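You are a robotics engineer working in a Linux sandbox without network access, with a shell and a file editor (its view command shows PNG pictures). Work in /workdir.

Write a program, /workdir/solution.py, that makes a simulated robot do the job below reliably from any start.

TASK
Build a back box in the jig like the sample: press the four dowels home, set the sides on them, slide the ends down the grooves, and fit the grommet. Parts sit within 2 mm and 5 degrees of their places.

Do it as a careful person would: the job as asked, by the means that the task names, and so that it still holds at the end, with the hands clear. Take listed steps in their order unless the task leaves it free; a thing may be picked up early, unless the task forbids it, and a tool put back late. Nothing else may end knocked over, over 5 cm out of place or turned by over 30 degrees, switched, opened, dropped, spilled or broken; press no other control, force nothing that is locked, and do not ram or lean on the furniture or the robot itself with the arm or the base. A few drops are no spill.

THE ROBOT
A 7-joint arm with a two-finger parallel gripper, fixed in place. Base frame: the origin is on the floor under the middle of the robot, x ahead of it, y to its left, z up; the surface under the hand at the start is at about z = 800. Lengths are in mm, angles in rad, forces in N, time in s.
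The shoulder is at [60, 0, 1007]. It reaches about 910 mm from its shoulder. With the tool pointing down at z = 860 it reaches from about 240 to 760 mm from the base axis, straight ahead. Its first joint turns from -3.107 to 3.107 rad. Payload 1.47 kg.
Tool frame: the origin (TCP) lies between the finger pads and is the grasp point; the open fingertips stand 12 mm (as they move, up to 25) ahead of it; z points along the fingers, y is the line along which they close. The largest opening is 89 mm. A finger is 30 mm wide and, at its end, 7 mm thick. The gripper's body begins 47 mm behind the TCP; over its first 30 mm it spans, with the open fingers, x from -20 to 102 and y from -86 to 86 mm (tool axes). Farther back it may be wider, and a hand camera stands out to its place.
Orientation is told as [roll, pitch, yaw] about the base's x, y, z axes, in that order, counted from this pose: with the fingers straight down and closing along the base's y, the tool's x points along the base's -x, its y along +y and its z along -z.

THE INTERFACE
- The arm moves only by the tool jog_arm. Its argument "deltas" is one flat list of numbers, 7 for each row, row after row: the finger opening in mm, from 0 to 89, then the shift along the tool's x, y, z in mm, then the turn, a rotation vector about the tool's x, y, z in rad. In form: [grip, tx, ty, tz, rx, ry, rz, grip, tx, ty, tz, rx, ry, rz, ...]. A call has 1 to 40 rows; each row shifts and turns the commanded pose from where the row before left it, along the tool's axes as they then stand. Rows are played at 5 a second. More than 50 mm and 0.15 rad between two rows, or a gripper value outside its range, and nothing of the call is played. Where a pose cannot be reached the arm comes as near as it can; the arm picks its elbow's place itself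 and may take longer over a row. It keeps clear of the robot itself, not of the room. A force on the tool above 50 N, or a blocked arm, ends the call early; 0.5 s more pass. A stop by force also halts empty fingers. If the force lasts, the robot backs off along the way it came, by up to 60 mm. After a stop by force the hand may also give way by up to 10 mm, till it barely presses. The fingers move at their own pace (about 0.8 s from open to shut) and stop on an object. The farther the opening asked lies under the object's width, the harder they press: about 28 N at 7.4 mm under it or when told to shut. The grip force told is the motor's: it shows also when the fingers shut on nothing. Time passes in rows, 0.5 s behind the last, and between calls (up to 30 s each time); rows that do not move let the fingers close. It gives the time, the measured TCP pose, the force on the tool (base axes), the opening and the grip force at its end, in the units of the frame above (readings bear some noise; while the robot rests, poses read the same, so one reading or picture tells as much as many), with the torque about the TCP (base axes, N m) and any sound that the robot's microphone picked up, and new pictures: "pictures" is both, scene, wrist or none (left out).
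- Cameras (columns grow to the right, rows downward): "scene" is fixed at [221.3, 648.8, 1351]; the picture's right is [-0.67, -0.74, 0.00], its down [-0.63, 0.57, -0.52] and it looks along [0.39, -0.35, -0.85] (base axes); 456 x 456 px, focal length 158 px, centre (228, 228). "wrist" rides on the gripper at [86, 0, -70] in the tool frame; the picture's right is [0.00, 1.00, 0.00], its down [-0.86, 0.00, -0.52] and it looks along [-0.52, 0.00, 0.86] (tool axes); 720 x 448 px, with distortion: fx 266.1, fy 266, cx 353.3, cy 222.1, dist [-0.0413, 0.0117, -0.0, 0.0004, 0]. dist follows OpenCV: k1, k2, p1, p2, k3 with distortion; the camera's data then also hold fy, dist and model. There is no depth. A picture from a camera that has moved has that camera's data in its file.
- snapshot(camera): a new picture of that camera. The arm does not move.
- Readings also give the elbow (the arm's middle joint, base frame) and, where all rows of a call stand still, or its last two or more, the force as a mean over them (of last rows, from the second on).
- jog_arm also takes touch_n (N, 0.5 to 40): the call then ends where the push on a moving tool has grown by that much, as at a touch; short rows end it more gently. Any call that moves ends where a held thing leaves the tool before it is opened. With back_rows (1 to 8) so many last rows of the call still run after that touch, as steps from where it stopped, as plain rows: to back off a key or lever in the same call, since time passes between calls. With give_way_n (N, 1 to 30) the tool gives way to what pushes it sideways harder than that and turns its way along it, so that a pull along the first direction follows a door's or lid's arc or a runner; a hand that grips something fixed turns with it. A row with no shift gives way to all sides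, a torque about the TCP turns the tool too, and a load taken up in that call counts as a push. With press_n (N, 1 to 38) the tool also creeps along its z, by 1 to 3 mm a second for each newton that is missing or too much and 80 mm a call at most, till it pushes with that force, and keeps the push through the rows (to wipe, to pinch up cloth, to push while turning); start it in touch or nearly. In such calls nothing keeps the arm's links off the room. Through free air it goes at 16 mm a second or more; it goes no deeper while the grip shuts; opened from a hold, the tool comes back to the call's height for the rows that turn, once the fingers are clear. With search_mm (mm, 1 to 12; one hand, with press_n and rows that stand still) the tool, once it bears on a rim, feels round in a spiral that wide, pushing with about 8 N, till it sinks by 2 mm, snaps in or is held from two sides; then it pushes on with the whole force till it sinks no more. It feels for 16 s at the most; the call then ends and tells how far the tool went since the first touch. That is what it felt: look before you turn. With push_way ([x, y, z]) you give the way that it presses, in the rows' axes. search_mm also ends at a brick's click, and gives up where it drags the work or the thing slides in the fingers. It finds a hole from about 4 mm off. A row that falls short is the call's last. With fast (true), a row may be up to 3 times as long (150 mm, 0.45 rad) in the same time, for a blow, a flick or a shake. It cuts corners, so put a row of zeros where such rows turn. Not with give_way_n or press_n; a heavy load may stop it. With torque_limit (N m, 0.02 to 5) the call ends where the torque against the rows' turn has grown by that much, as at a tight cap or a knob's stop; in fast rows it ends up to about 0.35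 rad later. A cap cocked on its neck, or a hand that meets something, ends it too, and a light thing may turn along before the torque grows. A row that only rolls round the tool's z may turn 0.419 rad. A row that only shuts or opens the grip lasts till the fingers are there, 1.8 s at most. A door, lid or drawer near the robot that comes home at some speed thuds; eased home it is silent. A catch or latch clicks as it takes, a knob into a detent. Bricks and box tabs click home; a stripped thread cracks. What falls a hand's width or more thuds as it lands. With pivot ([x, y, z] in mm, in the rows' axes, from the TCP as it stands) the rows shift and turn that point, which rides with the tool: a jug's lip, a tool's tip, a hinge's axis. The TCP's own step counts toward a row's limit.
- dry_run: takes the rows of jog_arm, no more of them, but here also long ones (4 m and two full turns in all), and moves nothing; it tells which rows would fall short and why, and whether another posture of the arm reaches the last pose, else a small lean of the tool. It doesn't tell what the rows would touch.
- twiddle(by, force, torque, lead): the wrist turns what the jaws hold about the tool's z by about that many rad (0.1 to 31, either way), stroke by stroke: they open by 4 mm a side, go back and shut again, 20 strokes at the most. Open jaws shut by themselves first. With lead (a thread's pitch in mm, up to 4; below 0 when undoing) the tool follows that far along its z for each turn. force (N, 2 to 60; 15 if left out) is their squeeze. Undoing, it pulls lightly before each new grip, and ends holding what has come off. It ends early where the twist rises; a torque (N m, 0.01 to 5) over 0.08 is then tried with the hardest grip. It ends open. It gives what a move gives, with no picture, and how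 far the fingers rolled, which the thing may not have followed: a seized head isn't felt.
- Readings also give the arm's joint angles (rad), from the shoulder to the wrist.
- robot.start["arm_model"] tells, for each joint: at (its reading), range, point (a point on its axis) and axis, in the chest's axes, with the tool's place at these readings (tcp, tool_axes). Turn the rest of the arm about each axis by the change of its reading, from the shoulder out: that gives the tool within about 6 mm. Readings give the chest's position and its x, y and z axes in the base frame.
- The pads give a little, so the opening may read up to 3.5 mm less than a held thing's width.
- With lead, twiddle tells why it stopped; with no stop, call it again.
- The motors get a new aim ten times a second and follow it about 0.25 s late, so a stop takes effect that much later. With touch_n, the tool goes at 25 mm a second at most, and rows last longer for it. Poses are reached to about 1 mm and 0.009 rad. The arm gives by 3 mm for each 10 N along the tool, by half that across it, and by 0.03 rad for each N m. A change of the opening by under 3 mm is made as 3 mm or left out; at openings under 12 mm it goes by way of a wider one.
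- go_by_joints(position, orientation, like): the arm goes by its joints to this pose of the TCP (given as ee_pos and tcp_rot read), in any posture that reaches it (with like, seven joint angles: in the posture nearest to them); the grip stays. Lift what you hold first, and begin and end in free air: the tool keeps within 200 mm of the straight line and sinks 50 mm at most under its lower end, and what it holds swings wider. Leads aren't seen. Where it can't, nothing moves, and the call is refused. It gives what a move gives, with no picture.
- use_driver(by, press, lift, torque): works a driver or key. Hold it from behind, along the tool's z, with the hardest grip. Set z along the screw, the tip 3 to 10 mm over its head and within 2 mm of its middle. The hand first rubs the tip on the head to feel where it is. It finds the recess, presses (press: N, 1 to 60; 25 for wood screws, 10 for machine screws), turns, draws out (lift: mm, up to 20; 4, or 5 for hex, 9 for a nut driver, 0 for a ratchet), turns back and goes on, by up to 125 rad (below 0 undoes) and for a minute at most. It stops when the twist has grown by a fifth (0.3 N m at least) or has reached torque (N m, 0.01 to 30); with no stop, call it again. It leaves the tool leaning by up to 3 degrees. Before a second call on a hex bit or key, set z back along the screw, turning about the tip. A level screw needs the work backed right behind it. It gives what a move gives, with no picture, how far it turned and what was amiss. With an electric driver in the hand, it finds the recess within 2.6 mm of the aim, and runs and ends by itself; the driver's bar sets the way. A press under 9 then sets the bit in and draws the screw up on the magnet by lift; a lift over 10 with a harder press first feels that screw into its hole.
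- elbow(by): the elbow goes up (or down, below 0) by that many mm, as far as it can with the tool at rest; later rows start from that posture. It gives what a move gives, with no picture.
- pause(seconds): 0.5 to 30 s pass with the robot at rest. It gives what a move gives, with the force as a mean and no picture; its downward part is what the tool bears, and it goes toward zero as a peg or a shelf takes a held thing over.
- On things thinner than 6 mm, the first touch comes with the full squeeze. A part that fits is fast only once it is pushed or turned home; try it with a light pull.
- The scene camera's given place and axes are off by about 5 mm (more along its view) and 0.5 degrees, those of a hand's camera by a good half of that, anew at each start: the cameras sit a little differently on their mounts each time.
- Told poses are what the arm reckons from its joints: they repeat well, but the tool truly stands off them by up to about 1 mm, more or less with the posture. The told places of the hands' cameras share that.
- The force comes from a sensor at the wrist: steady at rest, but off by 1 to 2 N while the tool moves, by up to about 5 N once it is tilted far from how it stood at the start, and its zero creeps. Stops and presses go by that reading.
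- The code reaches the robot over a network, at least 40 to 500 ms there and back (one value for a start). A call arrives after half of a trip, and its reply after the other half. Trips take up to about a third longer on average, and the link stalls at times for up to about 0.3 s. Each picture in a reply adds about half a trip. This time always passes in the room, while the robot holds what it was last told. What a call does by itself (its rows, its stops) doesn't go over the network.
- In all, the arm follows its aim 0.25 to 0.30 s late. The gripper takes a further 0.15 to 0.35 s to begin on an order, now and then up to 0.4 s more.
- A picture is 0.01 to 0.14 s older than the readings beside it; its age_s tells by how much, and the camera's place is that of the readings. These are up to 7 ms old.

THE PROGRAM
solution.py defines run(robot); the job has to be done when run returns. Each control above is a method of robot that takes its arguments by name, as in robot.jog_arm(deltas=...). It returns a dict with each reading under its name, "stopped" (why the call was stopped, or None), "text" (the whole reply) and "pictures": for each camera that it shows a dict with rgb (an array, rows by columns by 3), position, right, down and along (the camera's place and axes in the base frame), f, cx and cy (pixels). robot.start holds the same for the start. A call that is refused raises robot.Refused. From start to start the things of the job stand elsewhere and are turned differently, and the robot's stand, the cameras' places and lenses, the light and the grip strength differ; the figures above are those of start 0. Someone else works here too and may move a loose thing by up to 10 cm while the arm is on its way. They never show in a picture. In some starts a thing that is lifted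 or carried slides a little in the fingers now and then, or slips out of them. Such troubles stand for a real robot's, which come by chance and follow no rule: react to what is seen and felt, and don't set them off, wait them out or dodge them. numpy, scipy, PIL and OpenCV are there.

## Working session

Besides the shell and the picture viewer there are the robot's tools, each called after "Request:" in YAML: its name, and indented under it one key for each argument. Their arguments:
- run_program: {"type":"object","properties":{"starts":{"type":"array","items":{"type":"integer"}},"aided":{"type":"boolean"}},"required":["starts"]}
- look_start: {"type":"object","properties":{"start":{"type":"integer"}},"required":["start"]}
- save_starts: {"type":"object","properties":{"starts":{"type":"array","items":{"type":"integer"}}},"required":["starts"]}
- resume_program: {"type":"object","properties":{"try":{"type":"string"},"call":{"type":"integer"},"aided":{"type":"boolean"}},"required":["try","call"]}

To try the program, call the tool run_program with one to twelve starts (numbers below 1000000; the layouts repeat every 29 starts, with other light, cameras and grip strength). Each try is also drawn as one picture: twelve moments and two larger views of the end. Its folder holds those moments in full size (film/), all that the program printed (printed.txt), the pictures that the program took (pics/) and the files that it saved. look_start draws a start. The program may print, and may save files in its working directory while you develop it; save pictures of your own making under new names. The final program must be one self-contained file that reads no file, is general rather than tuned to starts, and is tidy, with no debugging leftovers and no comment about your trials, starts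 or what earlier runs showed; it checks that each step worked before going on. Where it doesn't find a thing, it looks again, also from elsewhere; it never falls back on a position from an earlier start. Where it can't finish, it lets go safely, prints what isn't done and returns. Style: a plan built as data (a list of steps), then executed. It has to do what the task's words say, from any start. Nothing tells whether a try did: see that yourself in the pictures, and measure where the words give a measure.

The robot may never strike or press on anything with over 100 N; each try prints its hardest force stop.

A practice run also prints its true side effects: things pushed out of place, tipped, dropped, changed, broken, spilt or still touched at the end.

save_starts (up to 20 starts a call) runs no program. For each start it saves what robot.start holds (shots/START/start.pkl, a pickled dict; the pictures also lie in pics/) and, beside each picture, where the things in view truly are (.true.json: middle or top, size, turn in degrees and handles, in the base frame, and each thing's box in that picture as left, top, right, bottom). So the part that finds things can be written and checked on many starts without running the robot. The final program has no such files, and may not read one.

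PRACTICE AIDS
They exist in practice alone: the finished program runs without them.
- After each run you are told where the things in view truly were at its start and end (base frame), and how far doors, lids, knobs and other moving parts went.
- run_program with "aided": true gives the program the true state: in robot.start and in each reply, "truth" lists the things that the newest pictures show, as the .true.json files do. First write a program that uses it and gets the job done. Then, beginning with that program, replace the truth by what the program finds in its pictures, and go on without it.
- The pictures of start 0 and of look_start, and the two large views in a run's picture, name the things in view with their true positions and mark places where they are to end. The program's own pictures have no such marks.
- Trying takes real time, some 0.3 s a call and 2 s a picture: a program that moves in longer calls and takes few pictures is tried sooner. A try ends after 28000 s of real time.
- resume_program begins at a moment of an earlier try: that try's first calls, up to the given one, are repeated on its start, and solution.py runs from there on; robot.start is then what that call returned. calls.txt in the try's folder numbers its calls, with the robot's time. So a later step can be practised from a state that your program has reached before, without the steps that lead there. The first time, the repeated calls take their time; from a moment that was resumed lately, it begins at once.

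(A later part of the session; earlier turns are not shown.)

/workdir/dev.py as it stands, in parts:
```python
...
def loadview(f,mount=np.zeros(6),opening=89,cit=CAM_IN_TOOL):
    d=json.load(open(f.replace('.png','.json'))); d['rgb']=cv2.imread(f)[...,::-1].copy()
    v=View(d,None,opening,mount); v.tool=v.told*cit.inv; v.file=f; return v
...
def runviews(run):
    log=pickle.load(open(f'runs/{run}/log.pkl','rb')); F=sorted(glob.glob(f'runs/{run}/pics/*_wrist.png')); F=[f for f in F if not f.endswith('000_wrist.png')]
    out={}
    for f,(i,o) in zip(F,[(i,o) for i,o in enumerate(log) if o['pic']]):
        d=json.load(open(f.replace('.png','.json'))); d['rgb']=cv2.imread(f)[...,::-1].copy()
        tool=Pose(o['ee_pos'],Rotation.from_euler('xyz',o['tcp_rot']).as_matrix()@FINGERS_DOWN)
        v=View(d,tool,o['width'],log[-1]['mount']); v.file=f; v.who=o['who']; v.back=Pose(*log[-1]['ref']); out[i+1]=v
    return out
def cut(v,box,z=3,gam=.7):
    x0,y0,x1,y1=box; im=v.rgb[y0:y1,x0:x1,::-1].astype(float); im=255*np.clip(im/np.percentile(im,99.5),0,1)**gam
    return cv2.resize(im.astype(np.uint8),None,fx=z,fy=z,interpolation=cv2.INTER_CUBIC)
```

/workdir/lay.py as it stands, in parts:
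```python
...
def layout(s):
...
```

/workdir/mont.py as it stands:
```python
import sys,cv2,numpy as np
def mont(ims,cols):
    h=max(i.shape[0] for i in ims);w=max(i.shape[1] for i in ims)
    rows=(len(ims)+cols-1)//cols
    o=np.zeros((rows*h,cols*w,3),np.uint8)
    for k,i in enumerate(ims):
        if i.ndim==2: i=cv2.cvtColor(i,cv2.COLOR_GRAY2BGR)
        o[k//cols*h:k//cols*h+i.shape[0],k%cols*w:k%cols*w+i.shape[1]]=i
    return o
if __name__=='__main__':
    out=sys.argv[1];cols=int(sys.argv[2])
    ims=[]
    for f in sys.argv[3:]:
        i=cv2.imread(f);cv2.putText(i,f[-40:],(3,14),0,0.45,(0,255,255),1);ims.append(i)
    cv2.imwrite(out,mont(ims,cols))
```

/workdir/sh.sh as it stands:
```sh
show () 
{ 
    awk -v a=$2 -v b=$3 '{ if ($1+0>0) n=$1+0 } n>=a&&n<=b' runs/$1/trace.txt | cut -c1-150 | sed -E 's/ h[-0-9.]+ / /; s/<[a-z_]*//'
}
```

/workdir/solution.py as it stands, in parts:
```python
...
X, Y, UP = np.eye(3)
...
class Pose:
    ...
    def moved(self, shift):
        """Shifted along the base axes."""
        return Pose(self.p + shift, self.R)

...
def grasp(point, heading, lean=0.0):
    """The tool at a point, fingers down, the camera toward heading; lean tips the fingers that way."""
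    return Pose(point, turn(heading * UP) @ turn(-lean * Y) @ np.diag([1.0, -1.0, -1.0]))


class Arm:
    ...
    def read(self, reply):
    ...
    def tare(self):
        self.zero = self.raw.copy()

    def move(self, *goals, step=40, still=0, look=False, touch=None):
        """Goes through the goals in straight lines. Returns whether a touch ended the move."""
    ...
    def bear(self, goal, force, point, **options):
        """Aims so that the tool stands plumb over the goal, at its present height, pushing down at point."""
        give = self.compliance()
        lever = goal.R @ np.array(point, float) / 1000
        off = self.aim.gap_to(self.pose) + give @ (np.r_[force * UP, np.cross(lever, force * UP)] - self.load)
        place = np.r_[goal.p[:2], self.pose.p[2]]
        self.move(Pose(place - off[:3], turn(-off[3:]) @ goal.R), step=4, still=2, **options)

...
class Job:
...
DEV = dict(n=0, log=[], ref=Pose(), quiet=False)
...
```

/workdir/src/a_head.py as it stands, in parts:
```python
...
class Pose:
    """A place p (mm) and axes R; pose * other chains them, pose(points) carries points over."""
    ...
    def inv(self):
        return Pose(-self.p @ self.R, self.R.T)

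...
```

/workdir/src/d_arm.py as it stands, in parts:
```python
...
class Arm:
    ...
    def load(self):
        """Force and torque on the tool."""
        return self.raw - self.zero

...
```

```bash
cd /workdir && ls runs runs/010_start0 runs/010_start0/film && tail -n 50 runs/010_start0/trace.txt | cut -c1-160
```

```text
runs:
002_start1
004_start1
005_start1
006_start1
007_start1
008_start1
009_start0
009_start1
010_start0
010_start1
010_start10
010_start11
010_start18
010_start20

runs/010_start0:
calls.txt
film
film.png
log.pkl
pics
printed.txt
solution.py
state_dowels.pkl
state_ends.pkl
state_sides.pkl
state_survey.pkl
trace.txt

runs/010_start0/film:
00_0s.png
01_29s.png
02_52s.png
03_80s.png
04_104s.png
05_131s.png
06_167s.png
07_210s.png
08_266s.png
09_352s.png
10_437s.png
11_526s.png
234 bear<press [88.0 24.8 66.7] a[-0.4 -4.2 -20.1] z[-0.1 0.1] h89.9 F[0.1 -1.9 24.4] T[-0.04 -0.04 -0.01] w 0.0   
235 bear<press [87.8 24.9 66.6] a[-0.0 -6.2 -25.5] z[0.2 -0.0] h89.9 F[0.5 -2.4 31.2] T[-0.00 -0.03 -0.01] w 0.0   
    top [87.92 24.93 41.6 ]
236 bear<top [87.6 24.0 67.1] a[0.1 1.5 -0.7] z[0.2 -0.6] h89.9 F[0.2 0.6 2.1] T[-0.01 0.02 -0.02] w 0.0   
237 top<end [87.7 23.5 81.0] a[0.0 2.1 0.4] z[0.2 -0.7] h90.0 F[0.0 -0.0 -0.3] T[-0.01 0.01 -0.01] w 0.0   
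238 travel<pick [144.9 58.4 50.0] a[-0.2 1.9 0.0] z[0.0 0.0] h110.8 F[0.2 0.1 -0.3] T[0.00 0.04 -0.01] w 29.9   PIC
    part [144.83  57.04  -3.  ] rpy [  0.     0.   107.17] 0.51
239 pick<grommet [145.1 55.1 20.4] a[-0.3 2.0 -0.4] z[-0.1 0.2] h107.1 F[-0.7 -0.4 3.4] T[0.02 0.01 0.00] w 29.9   
240 settle<pick [145.4 56.8 19.2] a[-0.8 2.1 0.8] z[-0.1 0.1] h107.1 F[-0.0 0.1 0.2] T[-0.04 -0.01 0.00] w 29.9   
241 settle<pick [145.4 56.8 19.2] a[-1.3 2.3 0.8] z[-0.1 0.1] h107.1 F[-0.0 0.1 0.2] T[-0.01 -0.03 0.00] w 29.9   
242 settle<pick [144.0 57.6 19.0] a[-0.4 1.7 1.0] z[-0.1 0.1] h107.1 F[-0.1 -0.3 0.3] T[0.01 -0.01 0.00] w 29.9   
243 fingers<pick [144.0 57.6 19.0] a[-0.4 1.7 1.0] z[-0.1 0.1] h107.1 F[-0.1 -0.3 0.3] T[0.03 -0.04 0.00] w 0.0   
244 hover<grommet [144.3 57.4 32.1] a[-0.7 1.9 -0.1] z[-0.1 0.1] h107.1 F[-0.0 -0.1 0.1] T[-0.00 -0.03 -0.01] w 0.0   
245 travel<hover [87.3 -1.7 83.8] a[0.1 2.4 0.7] z[0.0 0.4] h89.8 F[-0.0 0.0 0.1] T[-0.01 -0.01 0.00] w 0.0   PIC
    in hand [-1.6 -1.9  0. ] rpy [-0.   0.  -0.1] 0.5
    back [0.71 0.74 0.  ] rpy [ 0.    0.   -0.28] 0.75
    side0 [0.26 0.99 0.22] rpy [0.   0.   0.59] 0.82
    side1 [ 1.28 -2.1   0.53] rpy [ 0.    0.   -0.33] 0.48
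    end0 [-0.03 -0.42  0.05] rpy [0.   0.   0.23] 0.95
    end1 [-0.24  0.06  1.29] rpy [0.   0.   0.32] 0.95
246 slide_in<grommet [86.4 0.9 79.6] a[-0.2 1.8 0.4] z[0.0 0.3] h89.8 F[-0.1 -0.0 -0.0] T[-0.00 -0.01 0.00] w 0.0   
247 settle<slide_in [86.4 2.3 79.7] a[-0.5 2.1 0.3] z[0.0 0.4] h89.8 F[-0.1 -0.2 0.1] T[0.03 -0.02 0.00] w 0.0   
248 settle<slide_in [86.4 2.2 79.8] a[-0.7 2.4 0.2] z[0.0 0.4] h89.8 F[-0.1 -0.3 0.2] T[0.04 0.01 0.00] w 0.0   
249 settle<slide_in [85.4 3.0 79.6] a[0.1 1.9 0.4] z[0.0 0.4] h89.8 F[-0.1 -0.3 0.3] T[0.03 -0.02 0.00] w 0.0   
    offset [-0.78  0.54 29.09] yaw 0.05
250 slide_in<grommet [85.3 2.6 73.1] a[0.1 2.3 -0.1] z[0.0 0.3] h89.8 F[0.0 -0.2 0.1] T[0.02 -0.01 0.00] w 0.0   
251 slide_in<grommet [85.6 3.1 66.8] a[-0.2 1.8 0.0] z[0.0 0.3] h89.8 F[-0.0 -0.4 0.8] T[-0.02 -0.01 0.00] w 0.0 STOP 4: F changed by as much as was asked; t  
252 bear<press [85.8 2.8 66.7] a[0.3 0.3 -4.0] z[0.0 0.1] h89.8 F[-0.5 1.0 5.1] T[0.01 0.03 -0.01] w 0.0   
253 bear<press [86.0 2.7 66.7] a[0.2 -0.5 -7.8] z[-0.5 0.2] h89.8 F[-0.7 0.9 9.8] T[-0.03 -0.04 0.00] w 0.0   
254 bear<press [85.3 2.8 66.6] a[0.7 -1.3 -10.8] z[0.2 -0.1] h89.8 F[-0.8 -1.7 13.8] T[0.00 -0.08 -0.02] w 0.0   
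    height 16.1
255 bear<slide_in [86.1 2.5 66.8] a[0.2 1.4 -1.1] z[-0.3 0.0] h89.3 F[-0.7 -0.3 2.3] T[0.03 -0.08 0.01] w 0.0   
256 fingers<slide_in [86.8 1.8 65.8] a[-0.6 2.1 -0.1] z[-0.3 0.0] h89.3 F[-0.5 -0.0 1.2] T[0.01 -0.01 0.00] w 26.0   
257 slide_in<grommet [86.0 1.7 107.9] a[0.3 2.2 -0.2] z[-0.3 0.0] h89.3 F[-0.2 -0.2 -0.1] T[0.01 -0.04 0.00] w 26.0   PIC
258 fingers<top [86.0 1.7 107.7] a[0.3 2.2 -0.0] z[-0.3 0.0] h89.3 F[-0.2 -0.2 -0.2] T[0.02 -0.02 0.01] w 0.0   
259 settle<top [88.4 -1.8 107.7] a[-0.4 1.8 -0.0] z[0.2 -0.0] h89.8 F[0.0 0.1 0.3] T[-0.03 -0.01 0.00] w 0.0   
260 settle<top [88.3 0.1 107.3] a[-0.8 1.7 0.4] z[0.2 -0.1] h89.8 F[0.3 0.2 0.3] T[-0.03 0.02 -0.01] w 0.0   
261 top<grommet [88.2 -0.2 73.3] a[-0.7 1.9 -0.6] z[0.2 -0.1] h89.8 F[-0.2 -0.1 0.3] T[0.00 -0.05 -0.01] w 0.0   
262 bear<press [88.0 -1.3 68.7] a[-0.6 1.8 -0.8] z[-0.4 -0.1] h90.3 F[-0.0 -0.1 0.3] T[-0.00 -0.01 0.00] w 0.0   
263 bear<press [87.9 -0.7 66.9] a[-0.5 1.1 -3.8] z[0.2 -0.3] h90.0 F[-0.3 -0.7 4.3] T[0.07 0.01 0.01] w 0.0   
264 bear<press [87.8 -0.7 66.8] a[-0.3 0.2 -8.6] z[0.3 0.0] h90.0 F[-0.3 -1.9 10.3] T[-0.03 -0.01 0.01] w 0.0   
265 bear<press [87.9 -0.6 66.8] a[-0.2 -1.4 -13.8] z[-0.1 -0.1] h90.0 F[-0.8 -4.1 17.7] T[0.01 -0.03 -0.03] w 0.0   
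266 bear<press [87.8 -0.6 66.7] a[-0.3 -3.6 -19.5] z[0.2 -0.2] h90.0 F[-0.1 -3.7 23.5] T[0.07 -0.08 -0.03] w 0.0   
267 bear<press [87.9 -0.7 66.7] a[0.0 -5.4 -25.0] z[0.0 0.0] h90.0 F[-0.8 -4.0 31.1] T[-0.07 -0.07 -0.05] w 0.0   
268 bear<press [88.0 -0.6 66.6] a[-0.2 -7.6 -30.7] z[-0.2 -0.1] h90.0 F[0.3 -1.4 36.6] T[0.06 -0.12 -0.01] w 0.0   
269 bear<press [87.9 -0.6 66.6] a[0.3 -8.4 -34.5] z[0.2 -0.0] h90.0 F[-0.8 -3.0 42.2] T[-0.03 -0.11 -0.06] w 0.0   
    top [87.93 -0.63 41.6 ]
270 bear<top [87.9 -0.8 67.0] a[-0.7 1.6 -2.0] z[-0.1 -0.4] h90.0 F[0.0 -0.1 2.5] T[0.03 -0.01 -0.01] w 0.0   
271 top<grommet [87.7 -1.3 80.7] a[-0.4 2.0 -0.7] z[-0.1 -0.5] h90.0 F[-0.0 -0.2 0.2] T[0.01 -0.02 0.00] w 0.0   
272 travel<look [0.4 -21.7 110.6] a[-0.4 1.7 -0.6] z[0.0 0.1] h90.0 F[-0.1 -0.1 0.3] T[0.04 -0.00 0.00] w 0.0   PIC
```

View /workdir/start0/pics/000_wrist.png

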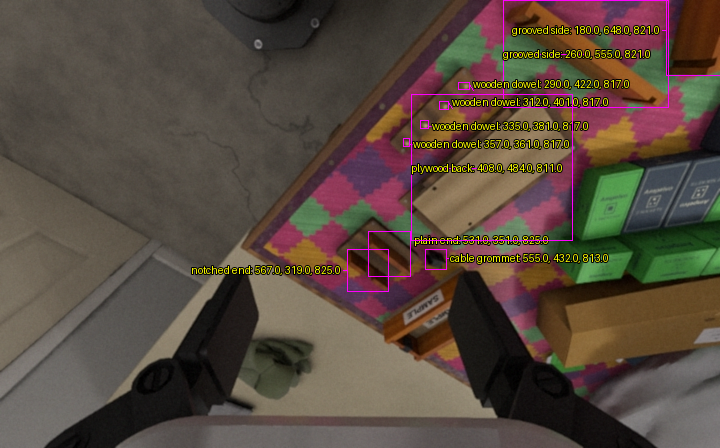

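```bash
cd /workdir && cat > t6.py <<'E'
from dev import *
V=runviews('010_start0'); print(list(V))
ims=[cut(V[k],(230,150,490,400),2.2) for k in (238,245,257)]
V=runviews('010_start1'); print(list(V))
ks=list(V)[-4:-1]
ims+=[cut(V[k],(230,150,490,400),2.2) for k in ks]
cv2.imwrite('v/a.png',np.vstack([np.hstack(ims[:3]),np.hstack(ims[3:])]))
E
python3 t6.py; . ./sh.sh; grep -n grommet runs/010_start1/trace.txt | head -3; tail -n 42 runs/010_start1/trace.txt | cut -c1-140 | head -28
```

```text
[1, 2, 3, 4, 5, 8, 9, 10, 11, 15, 33, 40, 61, 68, 89, 96, 112, 113, 119, 123, 134, 145, 146, 151, 156, 163, 169, 176, 188, 200, 207, 226, 238, 245, 257, 272]
[1, 2, 3, 4, 5, 8, 9, 10, 11, 15, 36, 40, 63, 68, 89, 95, 118, 119, 126, 130, 137, 150, 151, 158, 164, 168, 180, 185, 202, 213, 220, 231, 242, 249, 259, 272]
307:243 pick<grommet [120.5 -87.3 20.2] a[0.7 -0.2 -0.2] z[0.1 -0.3] h137.0 F[0.0 -0.1 0.2] T[0.02 0.00 0.00] w 30.0   
312:248 hover<grommet [120.8 -86.5 32.6] a[0.7 -1.0 -0.6] z[0.1 -0.2] h137.0 F[-0.1 -0.1 0.3] T[0.01 -0.01 0.00] w 14.8   
320:250 slide_in<grommet [87.0 1.1 81.1] a[0.7 0.3 0.3] z[-0.1 -0.2] h89.3 F[-0.2 0.2 0.5] T[-0.00 -0.03 0.00] w 14.4   
241 top<end [87.6 24.7 81.6] a[0.7 -0.4 -0.4] z[0.0 0.0] h90.0 F[-0.3 0.1 0.0] T[-0.00 -0.04 0.01] w 0.0   
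242 travel<pick [119.2 -86.5 50.3] a[0.9 -0.5 -0.3] z[0.2 -0.2] h137.5 F[-0.1 0.1 0.0] T[-0.00 -0.01 0.01] w 30.0   PIC
    part [121.19 -87.52  -3.  ] rpy [  0.     0.   137.11] 0.83
243 pick<grommet [120.5 -87.3 20.2] a[0.7 -0.2 -0.2] z[0.1 -0.3] h137.0 F[0.0 -0.1 0.2] T[0.02 0.00 0.00] w 30.0   
244 settle<pick [121.8 -86.6 20.5] a[0.1 -1.0 -0.5] z[0.1 -0.2] h137.0 F[-0.1 -0.1 0.3] T[-0.01 -0.02 0.00] w 30.0   
245 settle<pick [120.9 -88.3 20.4] a[0.4 -0.1 -0.4] z[0.1 -0.3] h137.0 F[-0.1 -0.1 0.1] T[-0.00 -0.03 0.00] w 30.0   
246 settle<pick [120.5 -87.4 20.4] a[1.0 -0.2 -0.4] z[0.1 -0.2] h137.0 F[-0.1 -0.1 0.1] T[0.01 -0.02 0.00] w 30.0   
247 fingers<pick [120.5 -87.4 20.4] a[1.0 -0.2 -0.4] z[0.1 -0.3] h137.0 F[-0.1 -0.2 0.1] T[0.03 -0.02 0.00] w 14.8   
248 hover<grommet [120.8 -86.5 32.6] a[0.7 -1.0 -0.6] z[0.1 -0.2] h137.0 F[-0.1 -0.1 0.3] T[0.01 -0.01 0.00] w 14.8   
249 travel<hover [86.7 0.9 85.8] a[0.9 -0.3 0.1] z[-0.1 -0.2] h90.2 F[0.0 -0.2 -0.1] T[0.01 -0.00 0.00] w 14.4   PIC
    in hand [-1.26 -0.27  0.  ] rpy [0.   0.   0.19] 0.72
    back [0.35 0.18 0.  ] rpy [ 0.    0.   -0.38] 0.63
    side0 [0.49 0.65 0.07] rpy [0.   0.   0.38] 0.96
    side1 [ 0.47 -0.29  0.34] rpy [0.  0.  0.3] 0.9
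    end0 [ 0.69 -0.24  0.27] rpy [0.   0.   0.21] 0.93
    end1 [-0.24  0.7   0.68] rpy [0.   0.   0.09] 0.96
250 slide_in<grommet [87.0 1.1 81.1] a[0.7 0.3 0.3] z[-0.1 -0.2] h89.3 F[-0.2 0.2 0.5] T[-0.00 -0.03 0.00] w 14.4   
251 settle<slide_in [87.9 1.5 81.1] a[0.6 0.3 0.3] z[-0.1 -0.2] h89.2 F[-0.2 0.0 0.4] T[0.01 -0.03 0.00] w 14.4   
    offset [ 0.13  0.07 29.2 ] yaw -0.17
252 slide_in<grommet [88.0 1.7 74.6] a[0.5 0.1 -0.2] z[-0.1 -0.2] h89.2 F[-0.1 0.1 0.3] T[-0.01 -0.01 0.00] w 14.4   
253 slide_in<grommet [87.5 2.1 73.2] a[1.0 -0.4 0.0] z[-0.1 -0.2] h89.2 F[-0.1 -0.3 1.0] T[0.02 -0.02 0.00] w 14.4 STOP 3: F changed by as m
254 bear<press [88.3 1.8 73.2] a[0.5 -2.0 -4.0] z[-0.3 -0.4] h89.8 F[-0.6 0.4 5.5] T[0.09 0.02 0.00] w 14.4   
255 bear<press [87.7 1.7 72.9] a[0.2 -3.2 -7.4] z[-0.0 -0.2] h89.2 F[0.4 0.6 9.1] T[0.10 -0.04 0.01] w 14.4   
256 bear<press [87.7 1.6 72.7] a[0.5 -4.2 -10.7] z[0.0 0.1] h89.2 F[0.1 -0.4 14.2] T[0.10 -0.02 0.00] w 14.4   
    height 20.8
257 bear<slide_in [87.9 1.2 73.0] a[0.4 -0.7 -0.6] z[-0.2 -0.1] h89.7 F[-0.1 -0.1 2.6] T[0.02 -0.05 0.00] w 14.4   
258 fingers<slide_in [87.7 0.8 72.1] a[0.6 -0.3 0.3] z[-0.2 -0.1] h89.7 F[0.0 -0.2 1.2] T[0.02 0.03 0.00] w 25.6   
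259 slide_in<grommet [87.3 0.6 114.2] a[1.0 -0.1 0.2] z[-0.2 -0.1] h89.7 F[-0.2 -0.0 0.4] T[-0.01 -0.01 -0.01] w 25.6   PIC
```

View /workdir/v/a.png

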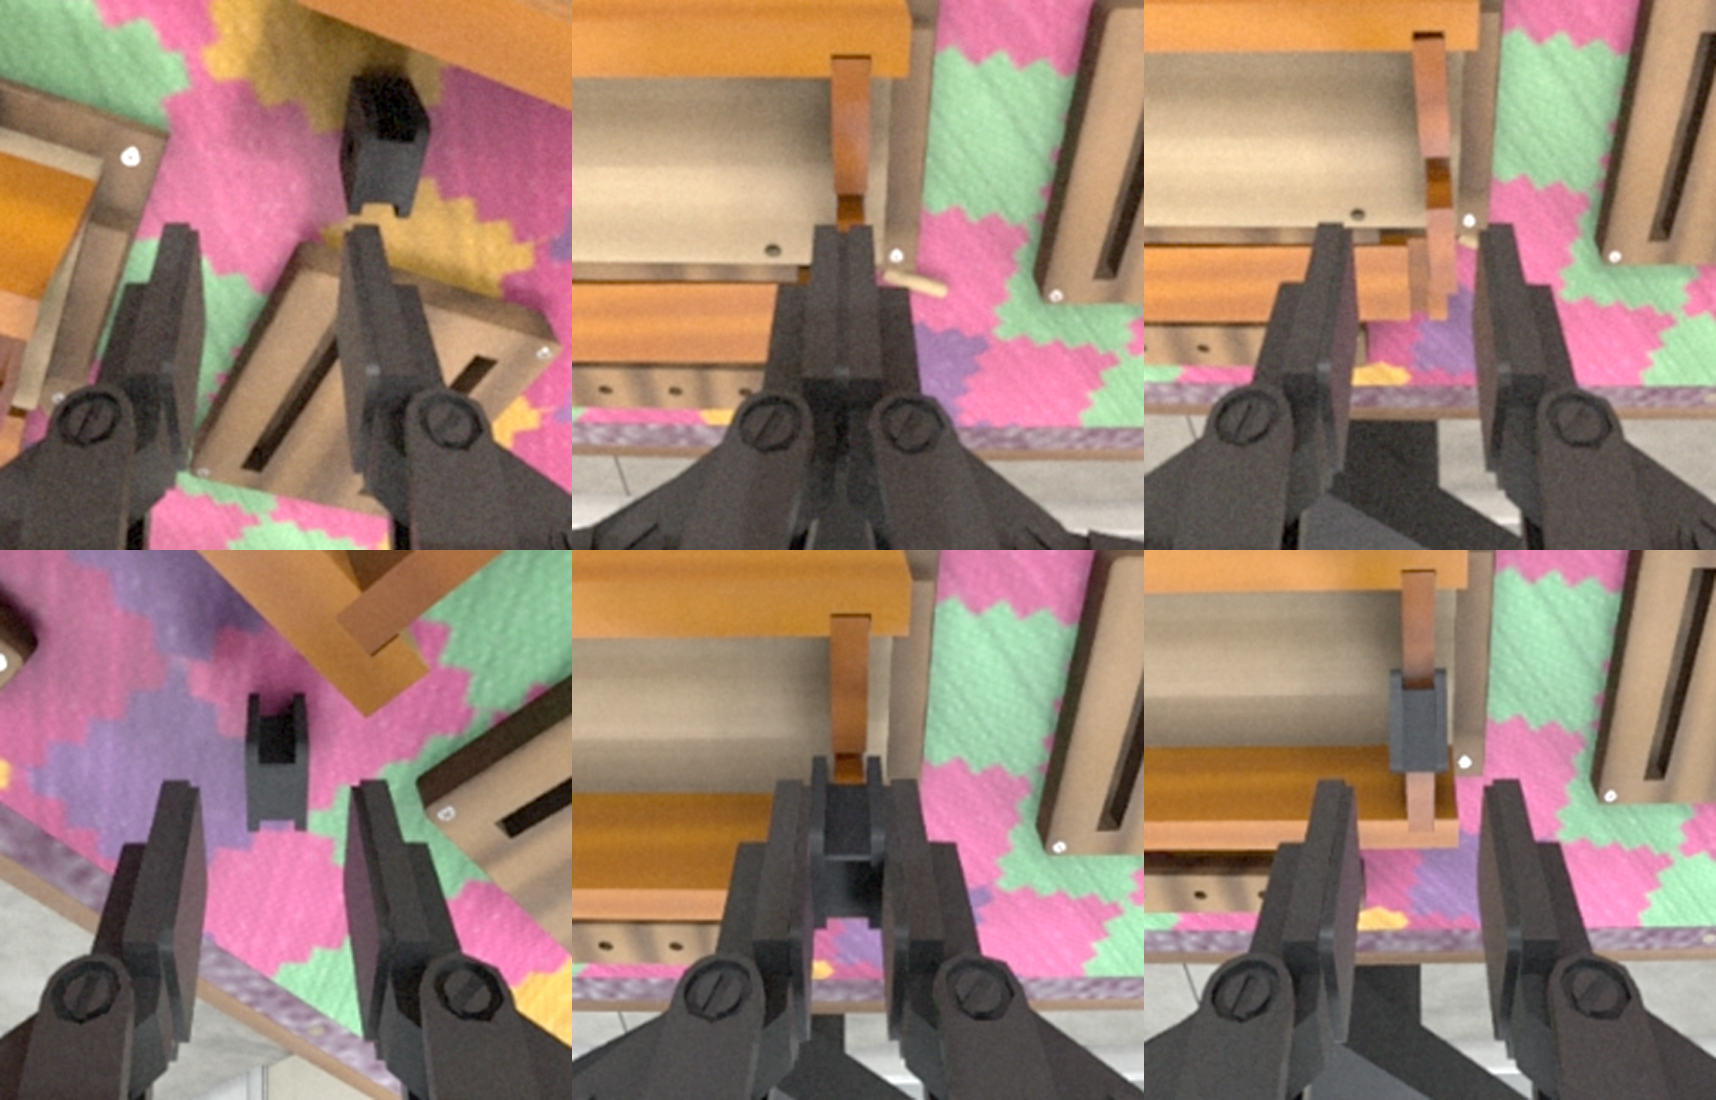

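```bash
cd /workdir && tail -n 15 runs/010_start1/trace.txt | cut -c1-160; cat runs/010_start1/printed.txt | tail -30; cat > t6.py <<'E'
from dev import *
V=runviews('010_start1')
ims=[cut(V[272],(200,80,560,330),2.6)]
im=cv2.imread(sorted(glob.glob('runs/010_start1/film/*'))[-1]); print(im.shape)
cv2.imwrite('v/a.png',ims[0])
E
python3 t6.py
```

```text
259 slide_in<grommet [87.3 0.6 114.2] a[1.0 -0.1 0.2] z[-0.2 -0.1] h89.7 F[-0.2 -0.0 0.4] T[-0.01 -0.01 -0.01] w 25.6   PIC
260 fingers<top [87.5 0.6 114.3] a[0.8 -0.2 0.1] z[-0.2 -0.1] h89.7 F[0.0 -0.0 0.4] T[0.00 0.00 -0.01] w 0.0   
261 top<grommet [87.8 1.1 88.8] a[0.5 -0.7 0.0] z[-0.2 -0.1] h89.7 F[-0.0 0.1 0.0] T[0.01 0.01 0.01] w 0.0 STOP 16: F changed by as much as was asked;   
262 bear<press [88.3 -0.1 88.2] a[0.3 -1.9 -4.1] z[0.2 -0.1] h89.7 F[0.3 1.7 4.4] T[-0.02 -0.02 0.01] w 0.0   
263 bear<press [88.5 0.5 87.7] a[0.0 -3.2 -7.9] z[0.1 -0.1] h90.2 F[0.5 1.6 9.6] T[-0.00 -0.04 0.01] w 0.0   
264 bear<press [88.6 0.2 87.2] a[-0.2 -4.3 -11.8] z[-0.3 0.2] h89.7 F[0.8 3.3 13.9] T[0.04 -0.03 0.01] w 0.0   
265 bear<press [88.4 0.2 86.5] a[-0.2 -4.8 -15.0] z[0.2 0.2] h90.1 F[0.7 1.4 18.4] T[-0.03 -0.02 0.01] w 0.0   
266 bear<press [89.2 0.3 85.4] a[-1.0 -6.1 -18.3] z[0.3 -0.2] h90.1 F[0.9 0.3 22.9] T[-0.06 -0.06 0.01] w 0.0   
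267 bear<press [87.7 -0.0 84.7] a[-0.1 -7.4 -22.3] z[-0.3 -0.0] h90.1 F[0.3 2.7 27.2] T[-0.08 -0.06 0.02] w 0.0   
268 bear<press [87.6 0.1 84.6] a[0.6 -8.2 -26.3] z[-0.1 -0.1] h89.9 F[-0.6 -0.1 33.1] T[-0.14 0.05 -0.01] w 0.0   
269 bear<press [87.4 0.2 84.5] a[0.8 -9.9 -31.1] z[0.1 -0.1] h90.0 F[-0.9 1.1 39.0] T[-0.16 0.06 -0.01] w 0.0   
    top [87.47  0.11 59.5 ]
270 bear<top [87.5 0.0 85.1] a[0.3 -0.8 -1.2] z[0.1 0.0] h90.0 F[0.2 2.0 2.5] T[-0.00 -0.01 0.00] w 0.0   
271 top<grommet [87.6 -0.6 99.6] a[0.3 -0.2 -0.7] z[0.0 -0.1] h90.0 F[-0.0 -0.0 -0.3] T[0.01 -0.01 0.01] w 0.0   
272 travel<look [-0.7 -19.4 110.3] a[0.7 -0.6 -0.3] z[0.0 -0.1] h90.0 F[-0.2 0.1 -0.1] T[-0.01 0.00 0.00] w 0.0   PIC
STATE survey 10
STATE dowels 117
STATE sides 179
STATE ends 241
(400, 640, 3)
```

View /workdir/v/a.png

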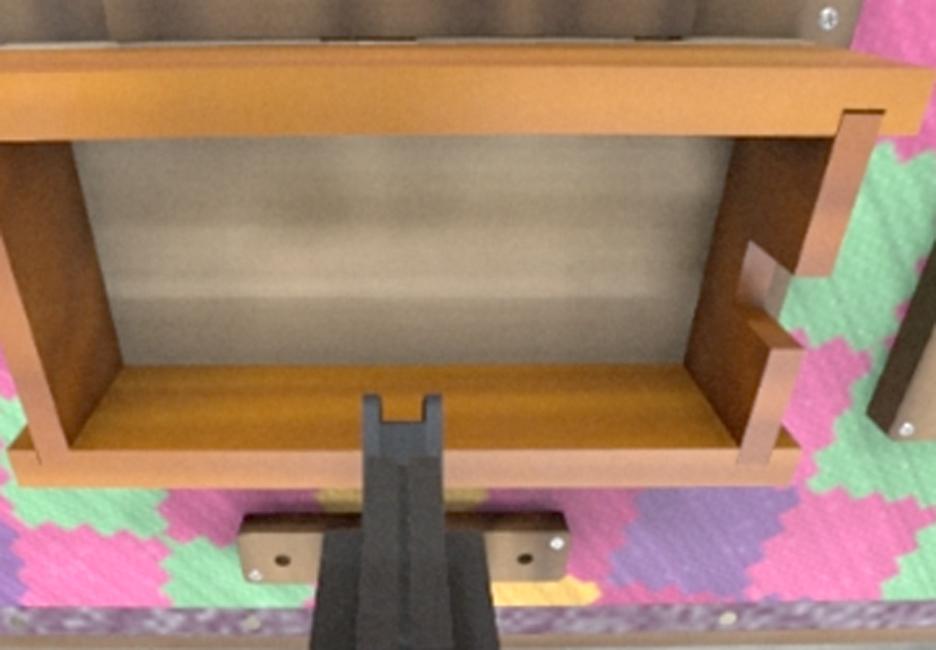

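```bash
cd /workdir && cat > t6.py <<'E'
from dev import *
V=runviews('010_start1')
ims=[cut(V[242],(320,205,400,295),6,.5),cut(V[249],(315,235,395,325),6,.5),cut(V[259],(400,195,480,285),6,.6)]
V=runviews('010_start0')
ims.append(cut(V[238],(365,170,445,260),6,.45))
cv2.imwrite('v/a.png',np.hstack(ims))
E
python3 t6.py; ls runs/004_start1/pics | head -50; grep -A12 grommet shots/1/pics/000_wrist.true.json | tr -d ' \n' | head -c 600
```

```text
000_scene.json
000_scene.png
000_wrist.json
000_wrist.png
004_wrist.json
004_wrist.png
009_wrist.json
009_wrist.png
014_wrist.json
014_wrist.png
019_wrist.json
019_wrist.png
024_wrist.json
024_wrist.png
028_wrist.json
028_wrist.png
033_wrist.json
033_wrist.png
038_wrist.json
038_wrist.png
042_wrist.json
042_wrist.png
047_wrist.json
047_wrist.png
052_wrist.json
052_wrist.png
058_wrist.json
058_wrist.png
063_wrist.json
063_wrist.png
068_wrist.json
068_wrist.png
{"time_s":0.0,"things":[{"name":"groovedside","centre":[244.0,558.0,821.0],"size":[200.0,12.0,42.0],"yaw":37.0,"tilt":0,"foot_top_z":[800.0,842.0],"box":[581,-9,646,66]},{"name":"groovedside","centre":[119.0,595.0,821.0],"size":[200.0,12.0,42.0],"yaw":32.0,"tilt":0,"foot_top_z":[800.0,842.0]},{"name":"plainend","centre":[513.0,358.0,825.0],"size":[8.0,85.0,42.0],"yaw":-38.0,"tilt":0,"foot_top_z":[804.0,846.0],"box":[343,195,397,244]},{"name":"notchedend","centre":[550.0,328.0,825.0],"size":[8.0,85.0,42.0],"yaw":-38.0,"tilt":0,"foot_top_z":[804.0,846.0],"box":[322,219,375,266]},{"name":"cablegr
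```

View /workdir/v/a.png

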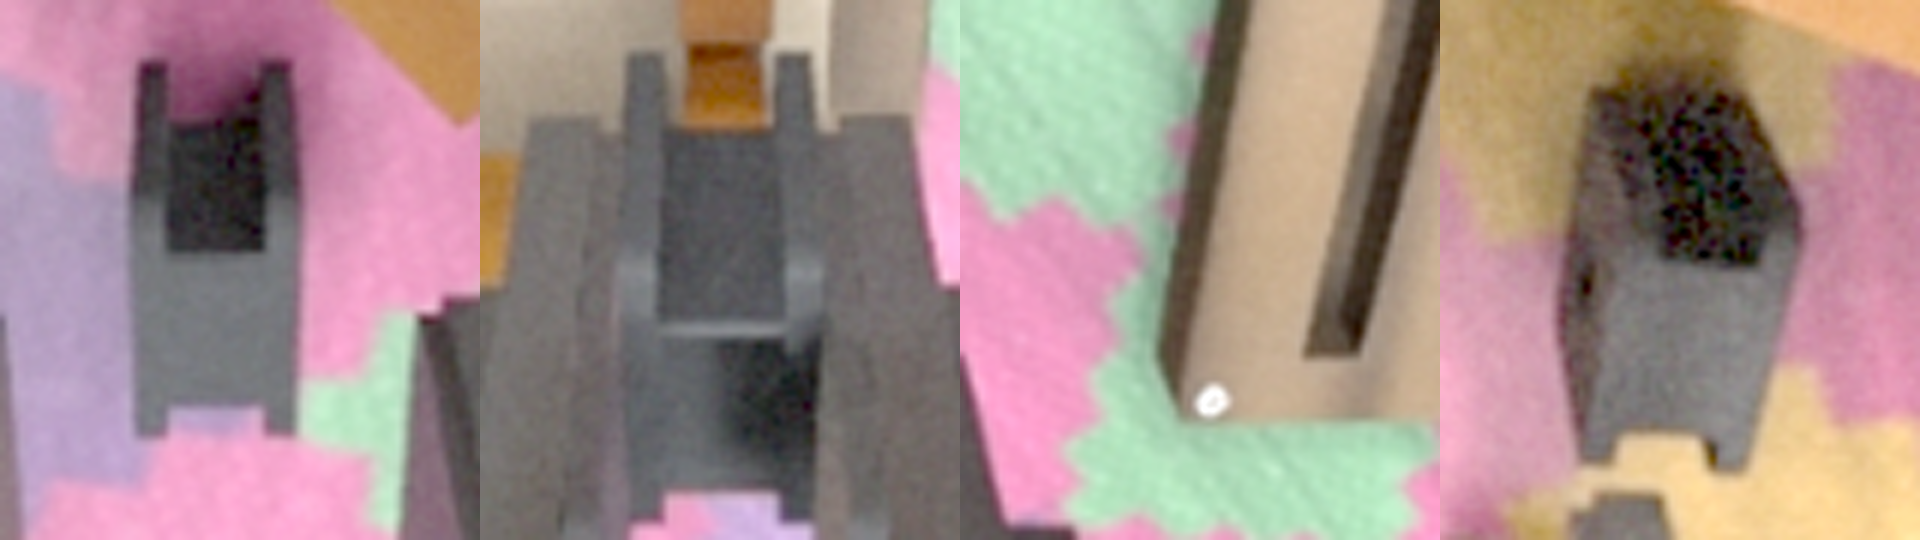

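```bash
cd /workdir && cat > t6.py <<'E'
from dev import *
from lay import layout
ims=[]
for s in range(29):
    d=pickle.load(open(f'shots/{s}/start.pkl','rb')); c,a,g=layout(s); sh=np.array(d['arm_model']['point'][0])+d['chest position']
    az=lambda p:round(np.degrees(np.arctan2(p[1]-sh[1],p[0]-sh[0]))); r=lambda p:int(np.hypot(*(np.array(p)-sh)[:2]))
    B=Pose(c,yaw=a); loc=lambda t:(tuple(B.inv(np.array(t['centre']))[:2].round().astype(int).tolist()),round((t['yaw']-np.degrees(a)+90)%180-90))
    print(s,'ee',r(d['ee_pos']),az(d['ee_pos']),int(d['ee_pos'][2]),'sh',int(sh[2]),'back',r(c),az(c),round(np.degrees(a)+90),int(c[2]),'S',*[loc(t) for t in g('grooved side')],'G',*[loc(t) for t in g('cable grommet')])
    v=loadview(f'shots/{s}/pics/000_wrist.png')
    ims.append(cv2.resize(v.rgb[:340,180:,::-1],(300,189),interpolation=cv2.INTER_AREA))
ims.append(ims[0]*0)
cv2.imwrite('v/a.png',np.vstack([np.hstack(ims[i:i+6]) for i in range(0,30,6)]))
E
python3 t6.py
```

```text
0 ee 418 45 1093 sh 1006 back 595 54 48 811 S ((-157, -46), -72) ((-279, -31), 62) G ((144, 60), 21)
1 ee 488 43 1072 sh 1006 back 578 56 52 811 S ((-154, -24), 75) ((-275, -72), 70) G ((120, -88), 47)
2 ee 489 45 1074 sh 1006 back 633 63 51 811 S ((-166, -27), 73) ((-318, 11), -7) G ((306, -68), -74)
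3 ee 329 24 1060 sh 1006 back 701 44 41 811 S ((-106, -167), 2) ((-240, 9), 30) G ((300, -79), -15)
4 ee 510 75 1109 sh 1007 back 645 51 49 811 S ((-304, -105), -33) ((-310, 7), -15) G ((106, -112), 68)
5 ee 331 3 1120 sh 1006 back 660 55 44 811 S ((10, -179), -4) ((-162, -34), -78) G ((127, -85), -32)
6 ee 398 28 1145 sh 1006 back 708 53 42 811 S ((-135, -71), -89) ((-175, -59), 89) G ((48, 91), 47)
7 ee 392 98 1098 sh 1007 back 641 52 38 811 S ((-170, -15), 65) ((-335, -64), -36) G ((278, -126), -13)
8 ee 482 32 1094 sh 1007 back 661 44 45 811 S ((-297, -52), -73) ((-188, -59), 79) G ((83, 98), -85)
9 ee 434 69 1076 sh 1006 back 533 69 43 811 S ((-140, -28), -82) ((-356, -40), -53) G ((29, 155), -20)
10 ee 447 42 1151 sh 1006 back 590 60 52 811 S ((-212, -46), -73) ((-318, -11), 67) G ((203, -114), -80)
11 ee 309 -1 1105 sh 1007 back 610 47 46 811 S ((-187, -29), -78) ((-345, -47), -53) G ((309, -31), 22)
12 ee 346 15 1065 sh 1006 back 629 57 50 811 S ((-151, -48), -85) ((-319, -24), 81) G ((106, -144), -85)
13 ee 432 67 1055 sh 1007 back 618 55 51 811 S ((-194, -56), 85) ((-285, -47), 87) G ((115, -122), -19)
14 ee 410 33 1046 sh 1006 back 641 56 43 811 S ((-150, -23), -90) ((-293, -24), 14) G ((301, 42), -12)
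15 ee 493 50 1077 sh 1007 back 623 55 45 811 S ((-321, 38), 14) ((-226, -99), 33) G ((289, 28), 3)
16 ee 337 13 1076 sh 1007 back 678 40 41 811 S ((-163, -27), -87) ((-342, -47), -87) G ((283, -87), -2)
17 ee 418 96 1096 sh 1007 back 670 56 49 811 S ((-194, 18), 83) ((-256, -66), 78) G ((142, -150), 30)
18 ee 420 65 1112 sh 1006 back 596 39 38 811 S ((-148, -59), -81) ((-330, -18), 24) G ((130, -94), 86)
19 ee 439 85 1096 sh 1007 back 662 56 43 811 S ((-158, -25), 89) ((-234, -27), -82) G ((322, -108), -61)
20 ee 471 76 1133 sh 1007 back 562 51 42 811 S ((-259, -21), -27) ((-29, -83), -4) G ((145, 88), -62)
21 ee 456 98 1092 sh 1007 back 686 58 47 811 S ((-221, -66), 68) ((-54, -88), 4) G ((312, -52), -67)
22 ee 438 34 1055 sh 1007 back 696 50 41 811 S ((-178, -76), 73) ((-275, -42), 72) G ((302, -81), 56)
23 ee 385 94 1085 sh 1007 back 543 70 45 811 S ((-163, -17), 85) ((-346, -13), 1) G ((241, 80), -8)
24 ee 318 27 1061 sh 1007 back 486 12 47 811 S ((-171, -24), -76) ((-340, 14), -2) G ((114, 94), -84)
25 ee 414 38 1051 sh 1006 back 567 56 43 811 S ((-224, -84), 88) ((-164, -70), -82) G ((159, -147), 85)
26 ee 422 36 1147 sh 1007 back 640 47 41 811 S ((-198, 15), 87) ((-310, -41), -83) G ((69, -77), 69)
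27 ee 332 -6 1075 sh 1007 back 659 41 42 811 S ((-173, -13), -80) ((-306, -68), 53) G ((91, 125), 42)
28 ee 404 63 1086 sh 1007 back 642 49 40 811 S ((-52, -96), 3) ((-239, -55), 56) G ((70, 150), -77)
```

View /workdir/v/a.png

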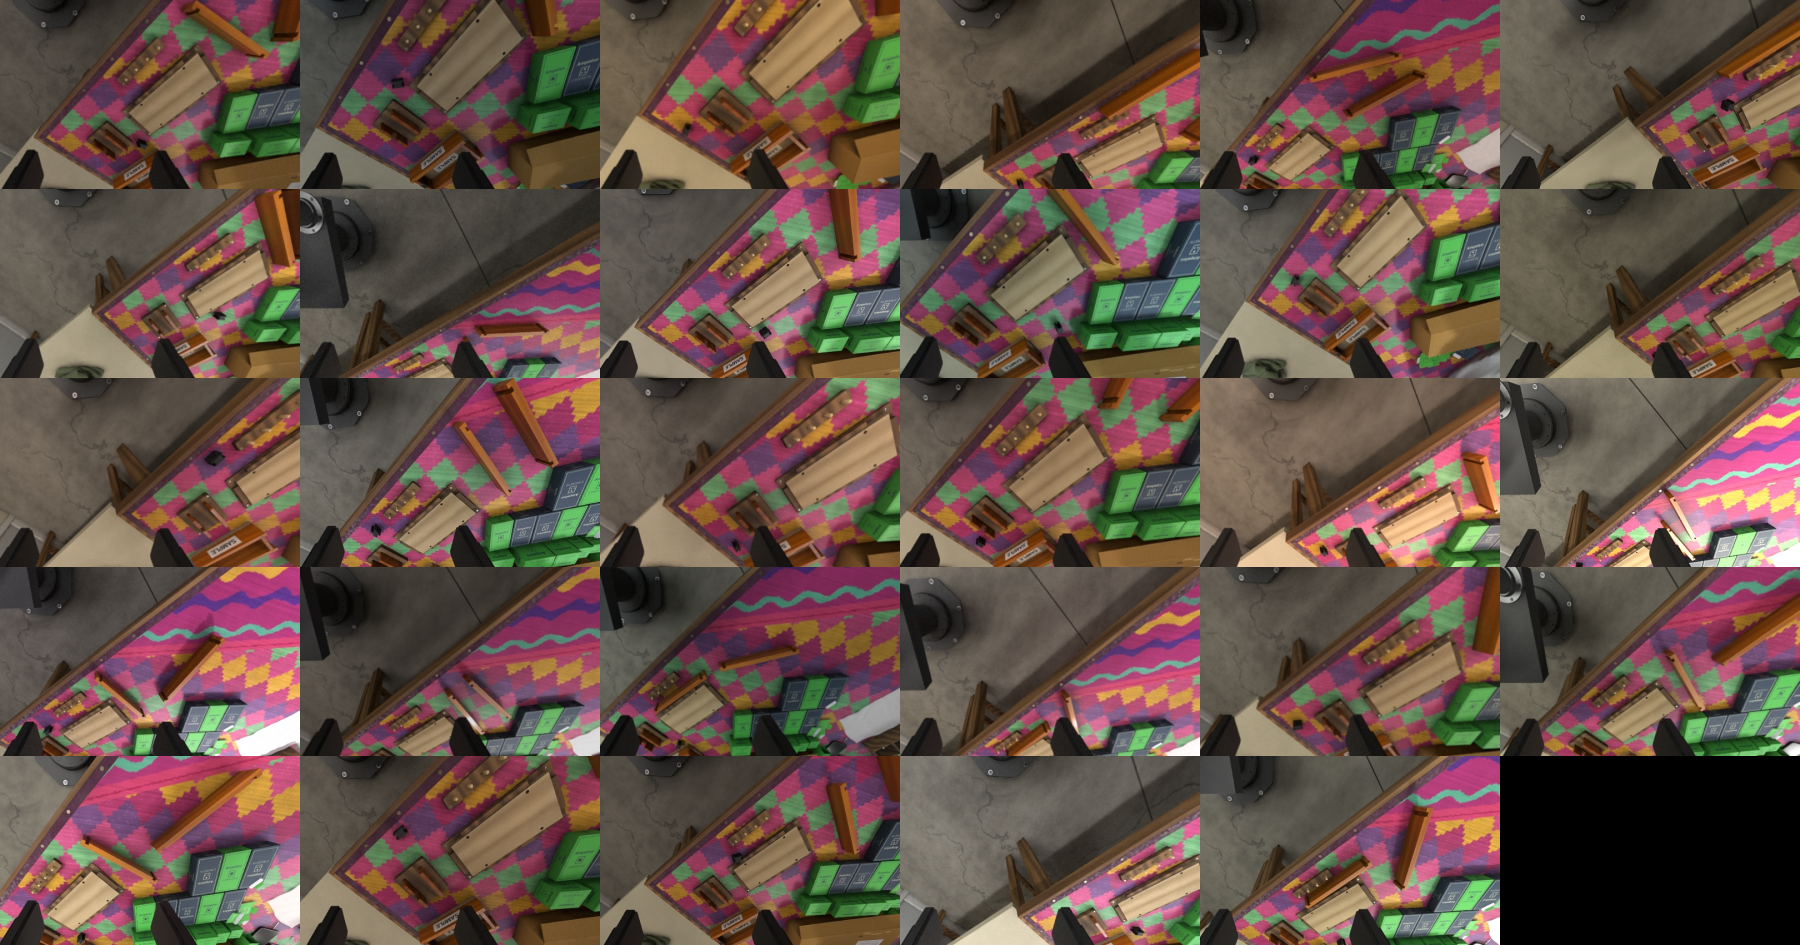

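```bash
cd /workdir && cat st1.py | cut -c1-220 | head -40; sed -n 1,3p runs/010_start1/calls.txt | cut -c1-200; . ./sh.sh; show 010_start1 15 36
```

```text
ST1={'arm_model': {'at': [0.7271, 0.03368, 0.03107, 1.69803, -0.00122, 1.41023, -2.3836], 'range': [[-3.05433, 3.05433], [-2.02458, 2.05949], [-3.05433, 3.05433], [-0.05236, 3.15905], [-3.05433, 3.05433], [-1.65806, 3.10
1 4.7 s jog_arm
2 7.5 s jog_arm
3 11.2 s jog_arm
15 travel [-61.8 44.2 43.8] a[0.2 0.0 0.6] z[-0.3 -0.2] F[-0.3 -0.0 -0.1] T[-0.00 -0.03 -0.01] w 6.0   PIC
    in hand [ 0.64 -0.7   0.  ] rpy [0. 0. 0.] 0.77
    back [ 0.13 -0.3   0.  ] rpy [0.  0.  0.1] 0.7
16 dowel [-62.3 45.2 42.2] a[0.1 -0.7 0.2] z[-0.3 -0.2] F[0.0 -0.3 0.3] T[0.04 0.00 0.01] w 6.0   
17 settle [-61.9 44.2 42.1] a[-0.2 -0.3 0.3] z[-0.3 -0.2] F[0.2 -0.4 0.4] T[0.04 -0.00 0.01] w 6.0   
18 settle [-61.9 44.2 42.1] a[-0.5 0.0 0.3] z[-0.3 -0.2] F[0.2 -0.4 0.4] T[0.05 0.02 0.01] w 6.0   
19 settle [-62.3 45.0 41.9] a[-0.5 -0.4 0.5] z[-0.3 -0.2] F[0.1 -0.4 0.3] T[0.07 0.01 0.01] w 6.0   
20 dowel [-63.6 44.8 39.4] a[0.8 -0.3 -2.0] z[-0.3 -0.2] F[0.6 -1.9 4.4] T[0.00 0.01 0.01] w 6.0   
21 bear [-62.1 44.8 38.0] a[1.3 -2.4 -5.3] z[-0.6 -0.3] F[-0.5 0.3 7.1] T[0.06 0.05 0.01] w 6.0   
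22 bear [-62.3 44.5 37.6] a[1.4 -3.5 -9.0] z[-0.3 -0.1] F[-0.1 1.0 11.6] T[0.07 0.04 0.00] w 6.0   
    depth 2.8
23 bear [-62.3 44.5 38.2] a[0.6 -0.4 -0.3] z[-0.2 -0.2] F[0.3 -0.9 3.0] T[0.03 -0.02 0.01] w 6.0   
24 fingers [-62.1 44.5 37.4] a[0.5 -0.3 0.5] z[-0.2 -0.2] F[0.1 -0.5 1.2] T[0.03 -0.02 0.01] w 16.0   
25 dowel [-61.6 43.6 55.3] a[-0.3 0.0 -0.3] z[-0.2 -0.1] F[0.5 -0.4 0.4] T[0.04 0.05 0.01] w 16.0   
26 fingers [-61.7 43.5 55.1] a[-0.2 0.1 -0.1] z[-0.2 -0.2] F[0.4 -0.3 0.3] T[0.04 0.05 0.01] w 0.0   
27 dowel [-62.1 44.2 50.2] a[0.2 -0.6 0.0] z[-0.2 -0.2] F[0.0 -0.1 0.8] T[0.01 -0.01 0.00] w 0.0 STOP 6: F changed by as much as was asked; 
28 bear [-61.9 43.0 49.0] a[0.6 -1.5 -3.9] z[0.2 -0.0] F[-0.1 -0.0 4.7] T[-0.02 -0.02 0.00] w 0.0   
29 bear [-61.6 43.6 48.2] a[0.7 -2.9 -8.2] z[-0.1 -0.1] F[-0.1 -0.1 9.6] T[-0.01 -0.03 0.00] w 0.0   
30 bear [-62.4 43.6 47.7] a[1.5 -4.5 -12.8] z[0.1 0.1] F[-0.2 -0.0 15.3] T[0.00 -0.04 0.00] w 0.0   
31 bear [-61.8 43.3 46.2] a[1.7 -5.7 -16.4] z[0.1 -0.2] F[-0.2 -0.0 18.7] T[-0.01 -0.05 0.00] w 0.0   
32 bear [-61.2 43.8 45.2] a[1.3 -7.4 -20.4] z[-0.0 0.1] F[0.4 0.3 24.1] T[0.01 -0.06 0.00] w 0.0   
33 bear [-62.4 42.7 42.7] a[2.5 -7.9 -23.0] z[0.1 0.0] F[-0.5 0.8 26.0] T[0.02 -0.05 0.00] w 0.0  snap 
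    top [-62.39  43.13  17.7 ]
34 bear [-62.4 43.2 43.2] a[0.8 -0.9 -1.3] z[-0.0 -0.3] F[-0.2 0.1 2.4] T[-0.02 -0.02 0.00] w 0.0   
35 dowel [-62.5 43.9 58.2] a[0.5 -0.4 -0.2] z[-0.1 -0.2] F[-0.2 0.1 0.2] T[-0.03 -0.03 0.00] w 0.0   
36 travel [-15.8 -125.0 53.5] a[0.8 -0.0 -0.5] z[-0.1 -0.2] F[-0.2 0.3 -0.2] T[-0.03 -0.03 0.00] w 16.0   PIC
    part [ -14.72 -124.91    1.  ] rpy [0. 0. 0.] 0.83
```

```bash
cd /workdir && cat > mkexp.py <<'E'
import sys,glob,pickle,re
run,state,body=sys.argv[1:4]
s=''.join(open(f).read() for f in sorted(glob.glob('src/[a-z]_*.py')) if 'y_run' not in f)
st=pickle.load(open(f'runs/{run}/state_{state}.pkl','rb'))
n=int(run.split('start')[1]); d=pickle.load(open(f'shots/{n%29}/start.pkl','rb'))
s+=f"\nSTATE={st!r}\nMODEL={dict(arm_model=d['arm_model'])!r}\n"+open(body).read()
open('solution.py','w').write(s); print('call',st['call'])
E
cat > e1.py <<'E'
def run(robot):
    robot.start.update(MODEL)
    job=Job(robot); arm=job.arm; job.back=DEV['ref']=Pose(*STATE['back']); arm.mount=np.array(STATE['mount']); arm.aim=Pose(*STATE['aim']); arm.opening=0
    DEV['n']=STATE['call']
    try:
      for opening,offs in ((0,np.arange(-9,9.1,1.0)),(16,np.arange(4,18.1,1.0))):
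        arm.opening=opening
        for i,dx in enumerate(offs):
            tool=grasp(job.back(62-dx,-44,18),job.ahead)*Pose((0,0,-25))
            arm.move(tool.moved(3*UP),step=6,still=2,look=i==0); arm.tare()
            p0=job.back.inv(arm.pose(0,0,25))
            arm.move(arm.aim.moved(-8*UP),step=1,touch=1.5)
            arm.move(still=2)
            p1=job.back.inv(arm.pose(0,0,25)); f1=arm.load[:3]@job.back.R
            arm.bear(arm.pose,8,(0,0,25)); arm.bear(tool,14,(0,0,25))
            p2=job.back.inv(arm.pose(0,0,25)); f2=arm.load[:3]@job.back.R
            print(opening,'%.1f | %.1f %.2f'%(62-p0[0],62-p1[0],p1[2]),f1.round(1),'| %.1f %.2f'%(62-p2[0],p2[2]),f2.round(1),file=open('probe.txt','a'))
            arm.bear(tool,0,(0,0,25))
            arm.move(tool.moved(3*UP),step=6)
    finally:
        pickle.dump(DEV['log'], open('log.pkl', 'wb'))
E
python3 mkexp.py 010_start1 dowels e1.py
```

```text
call 117
```

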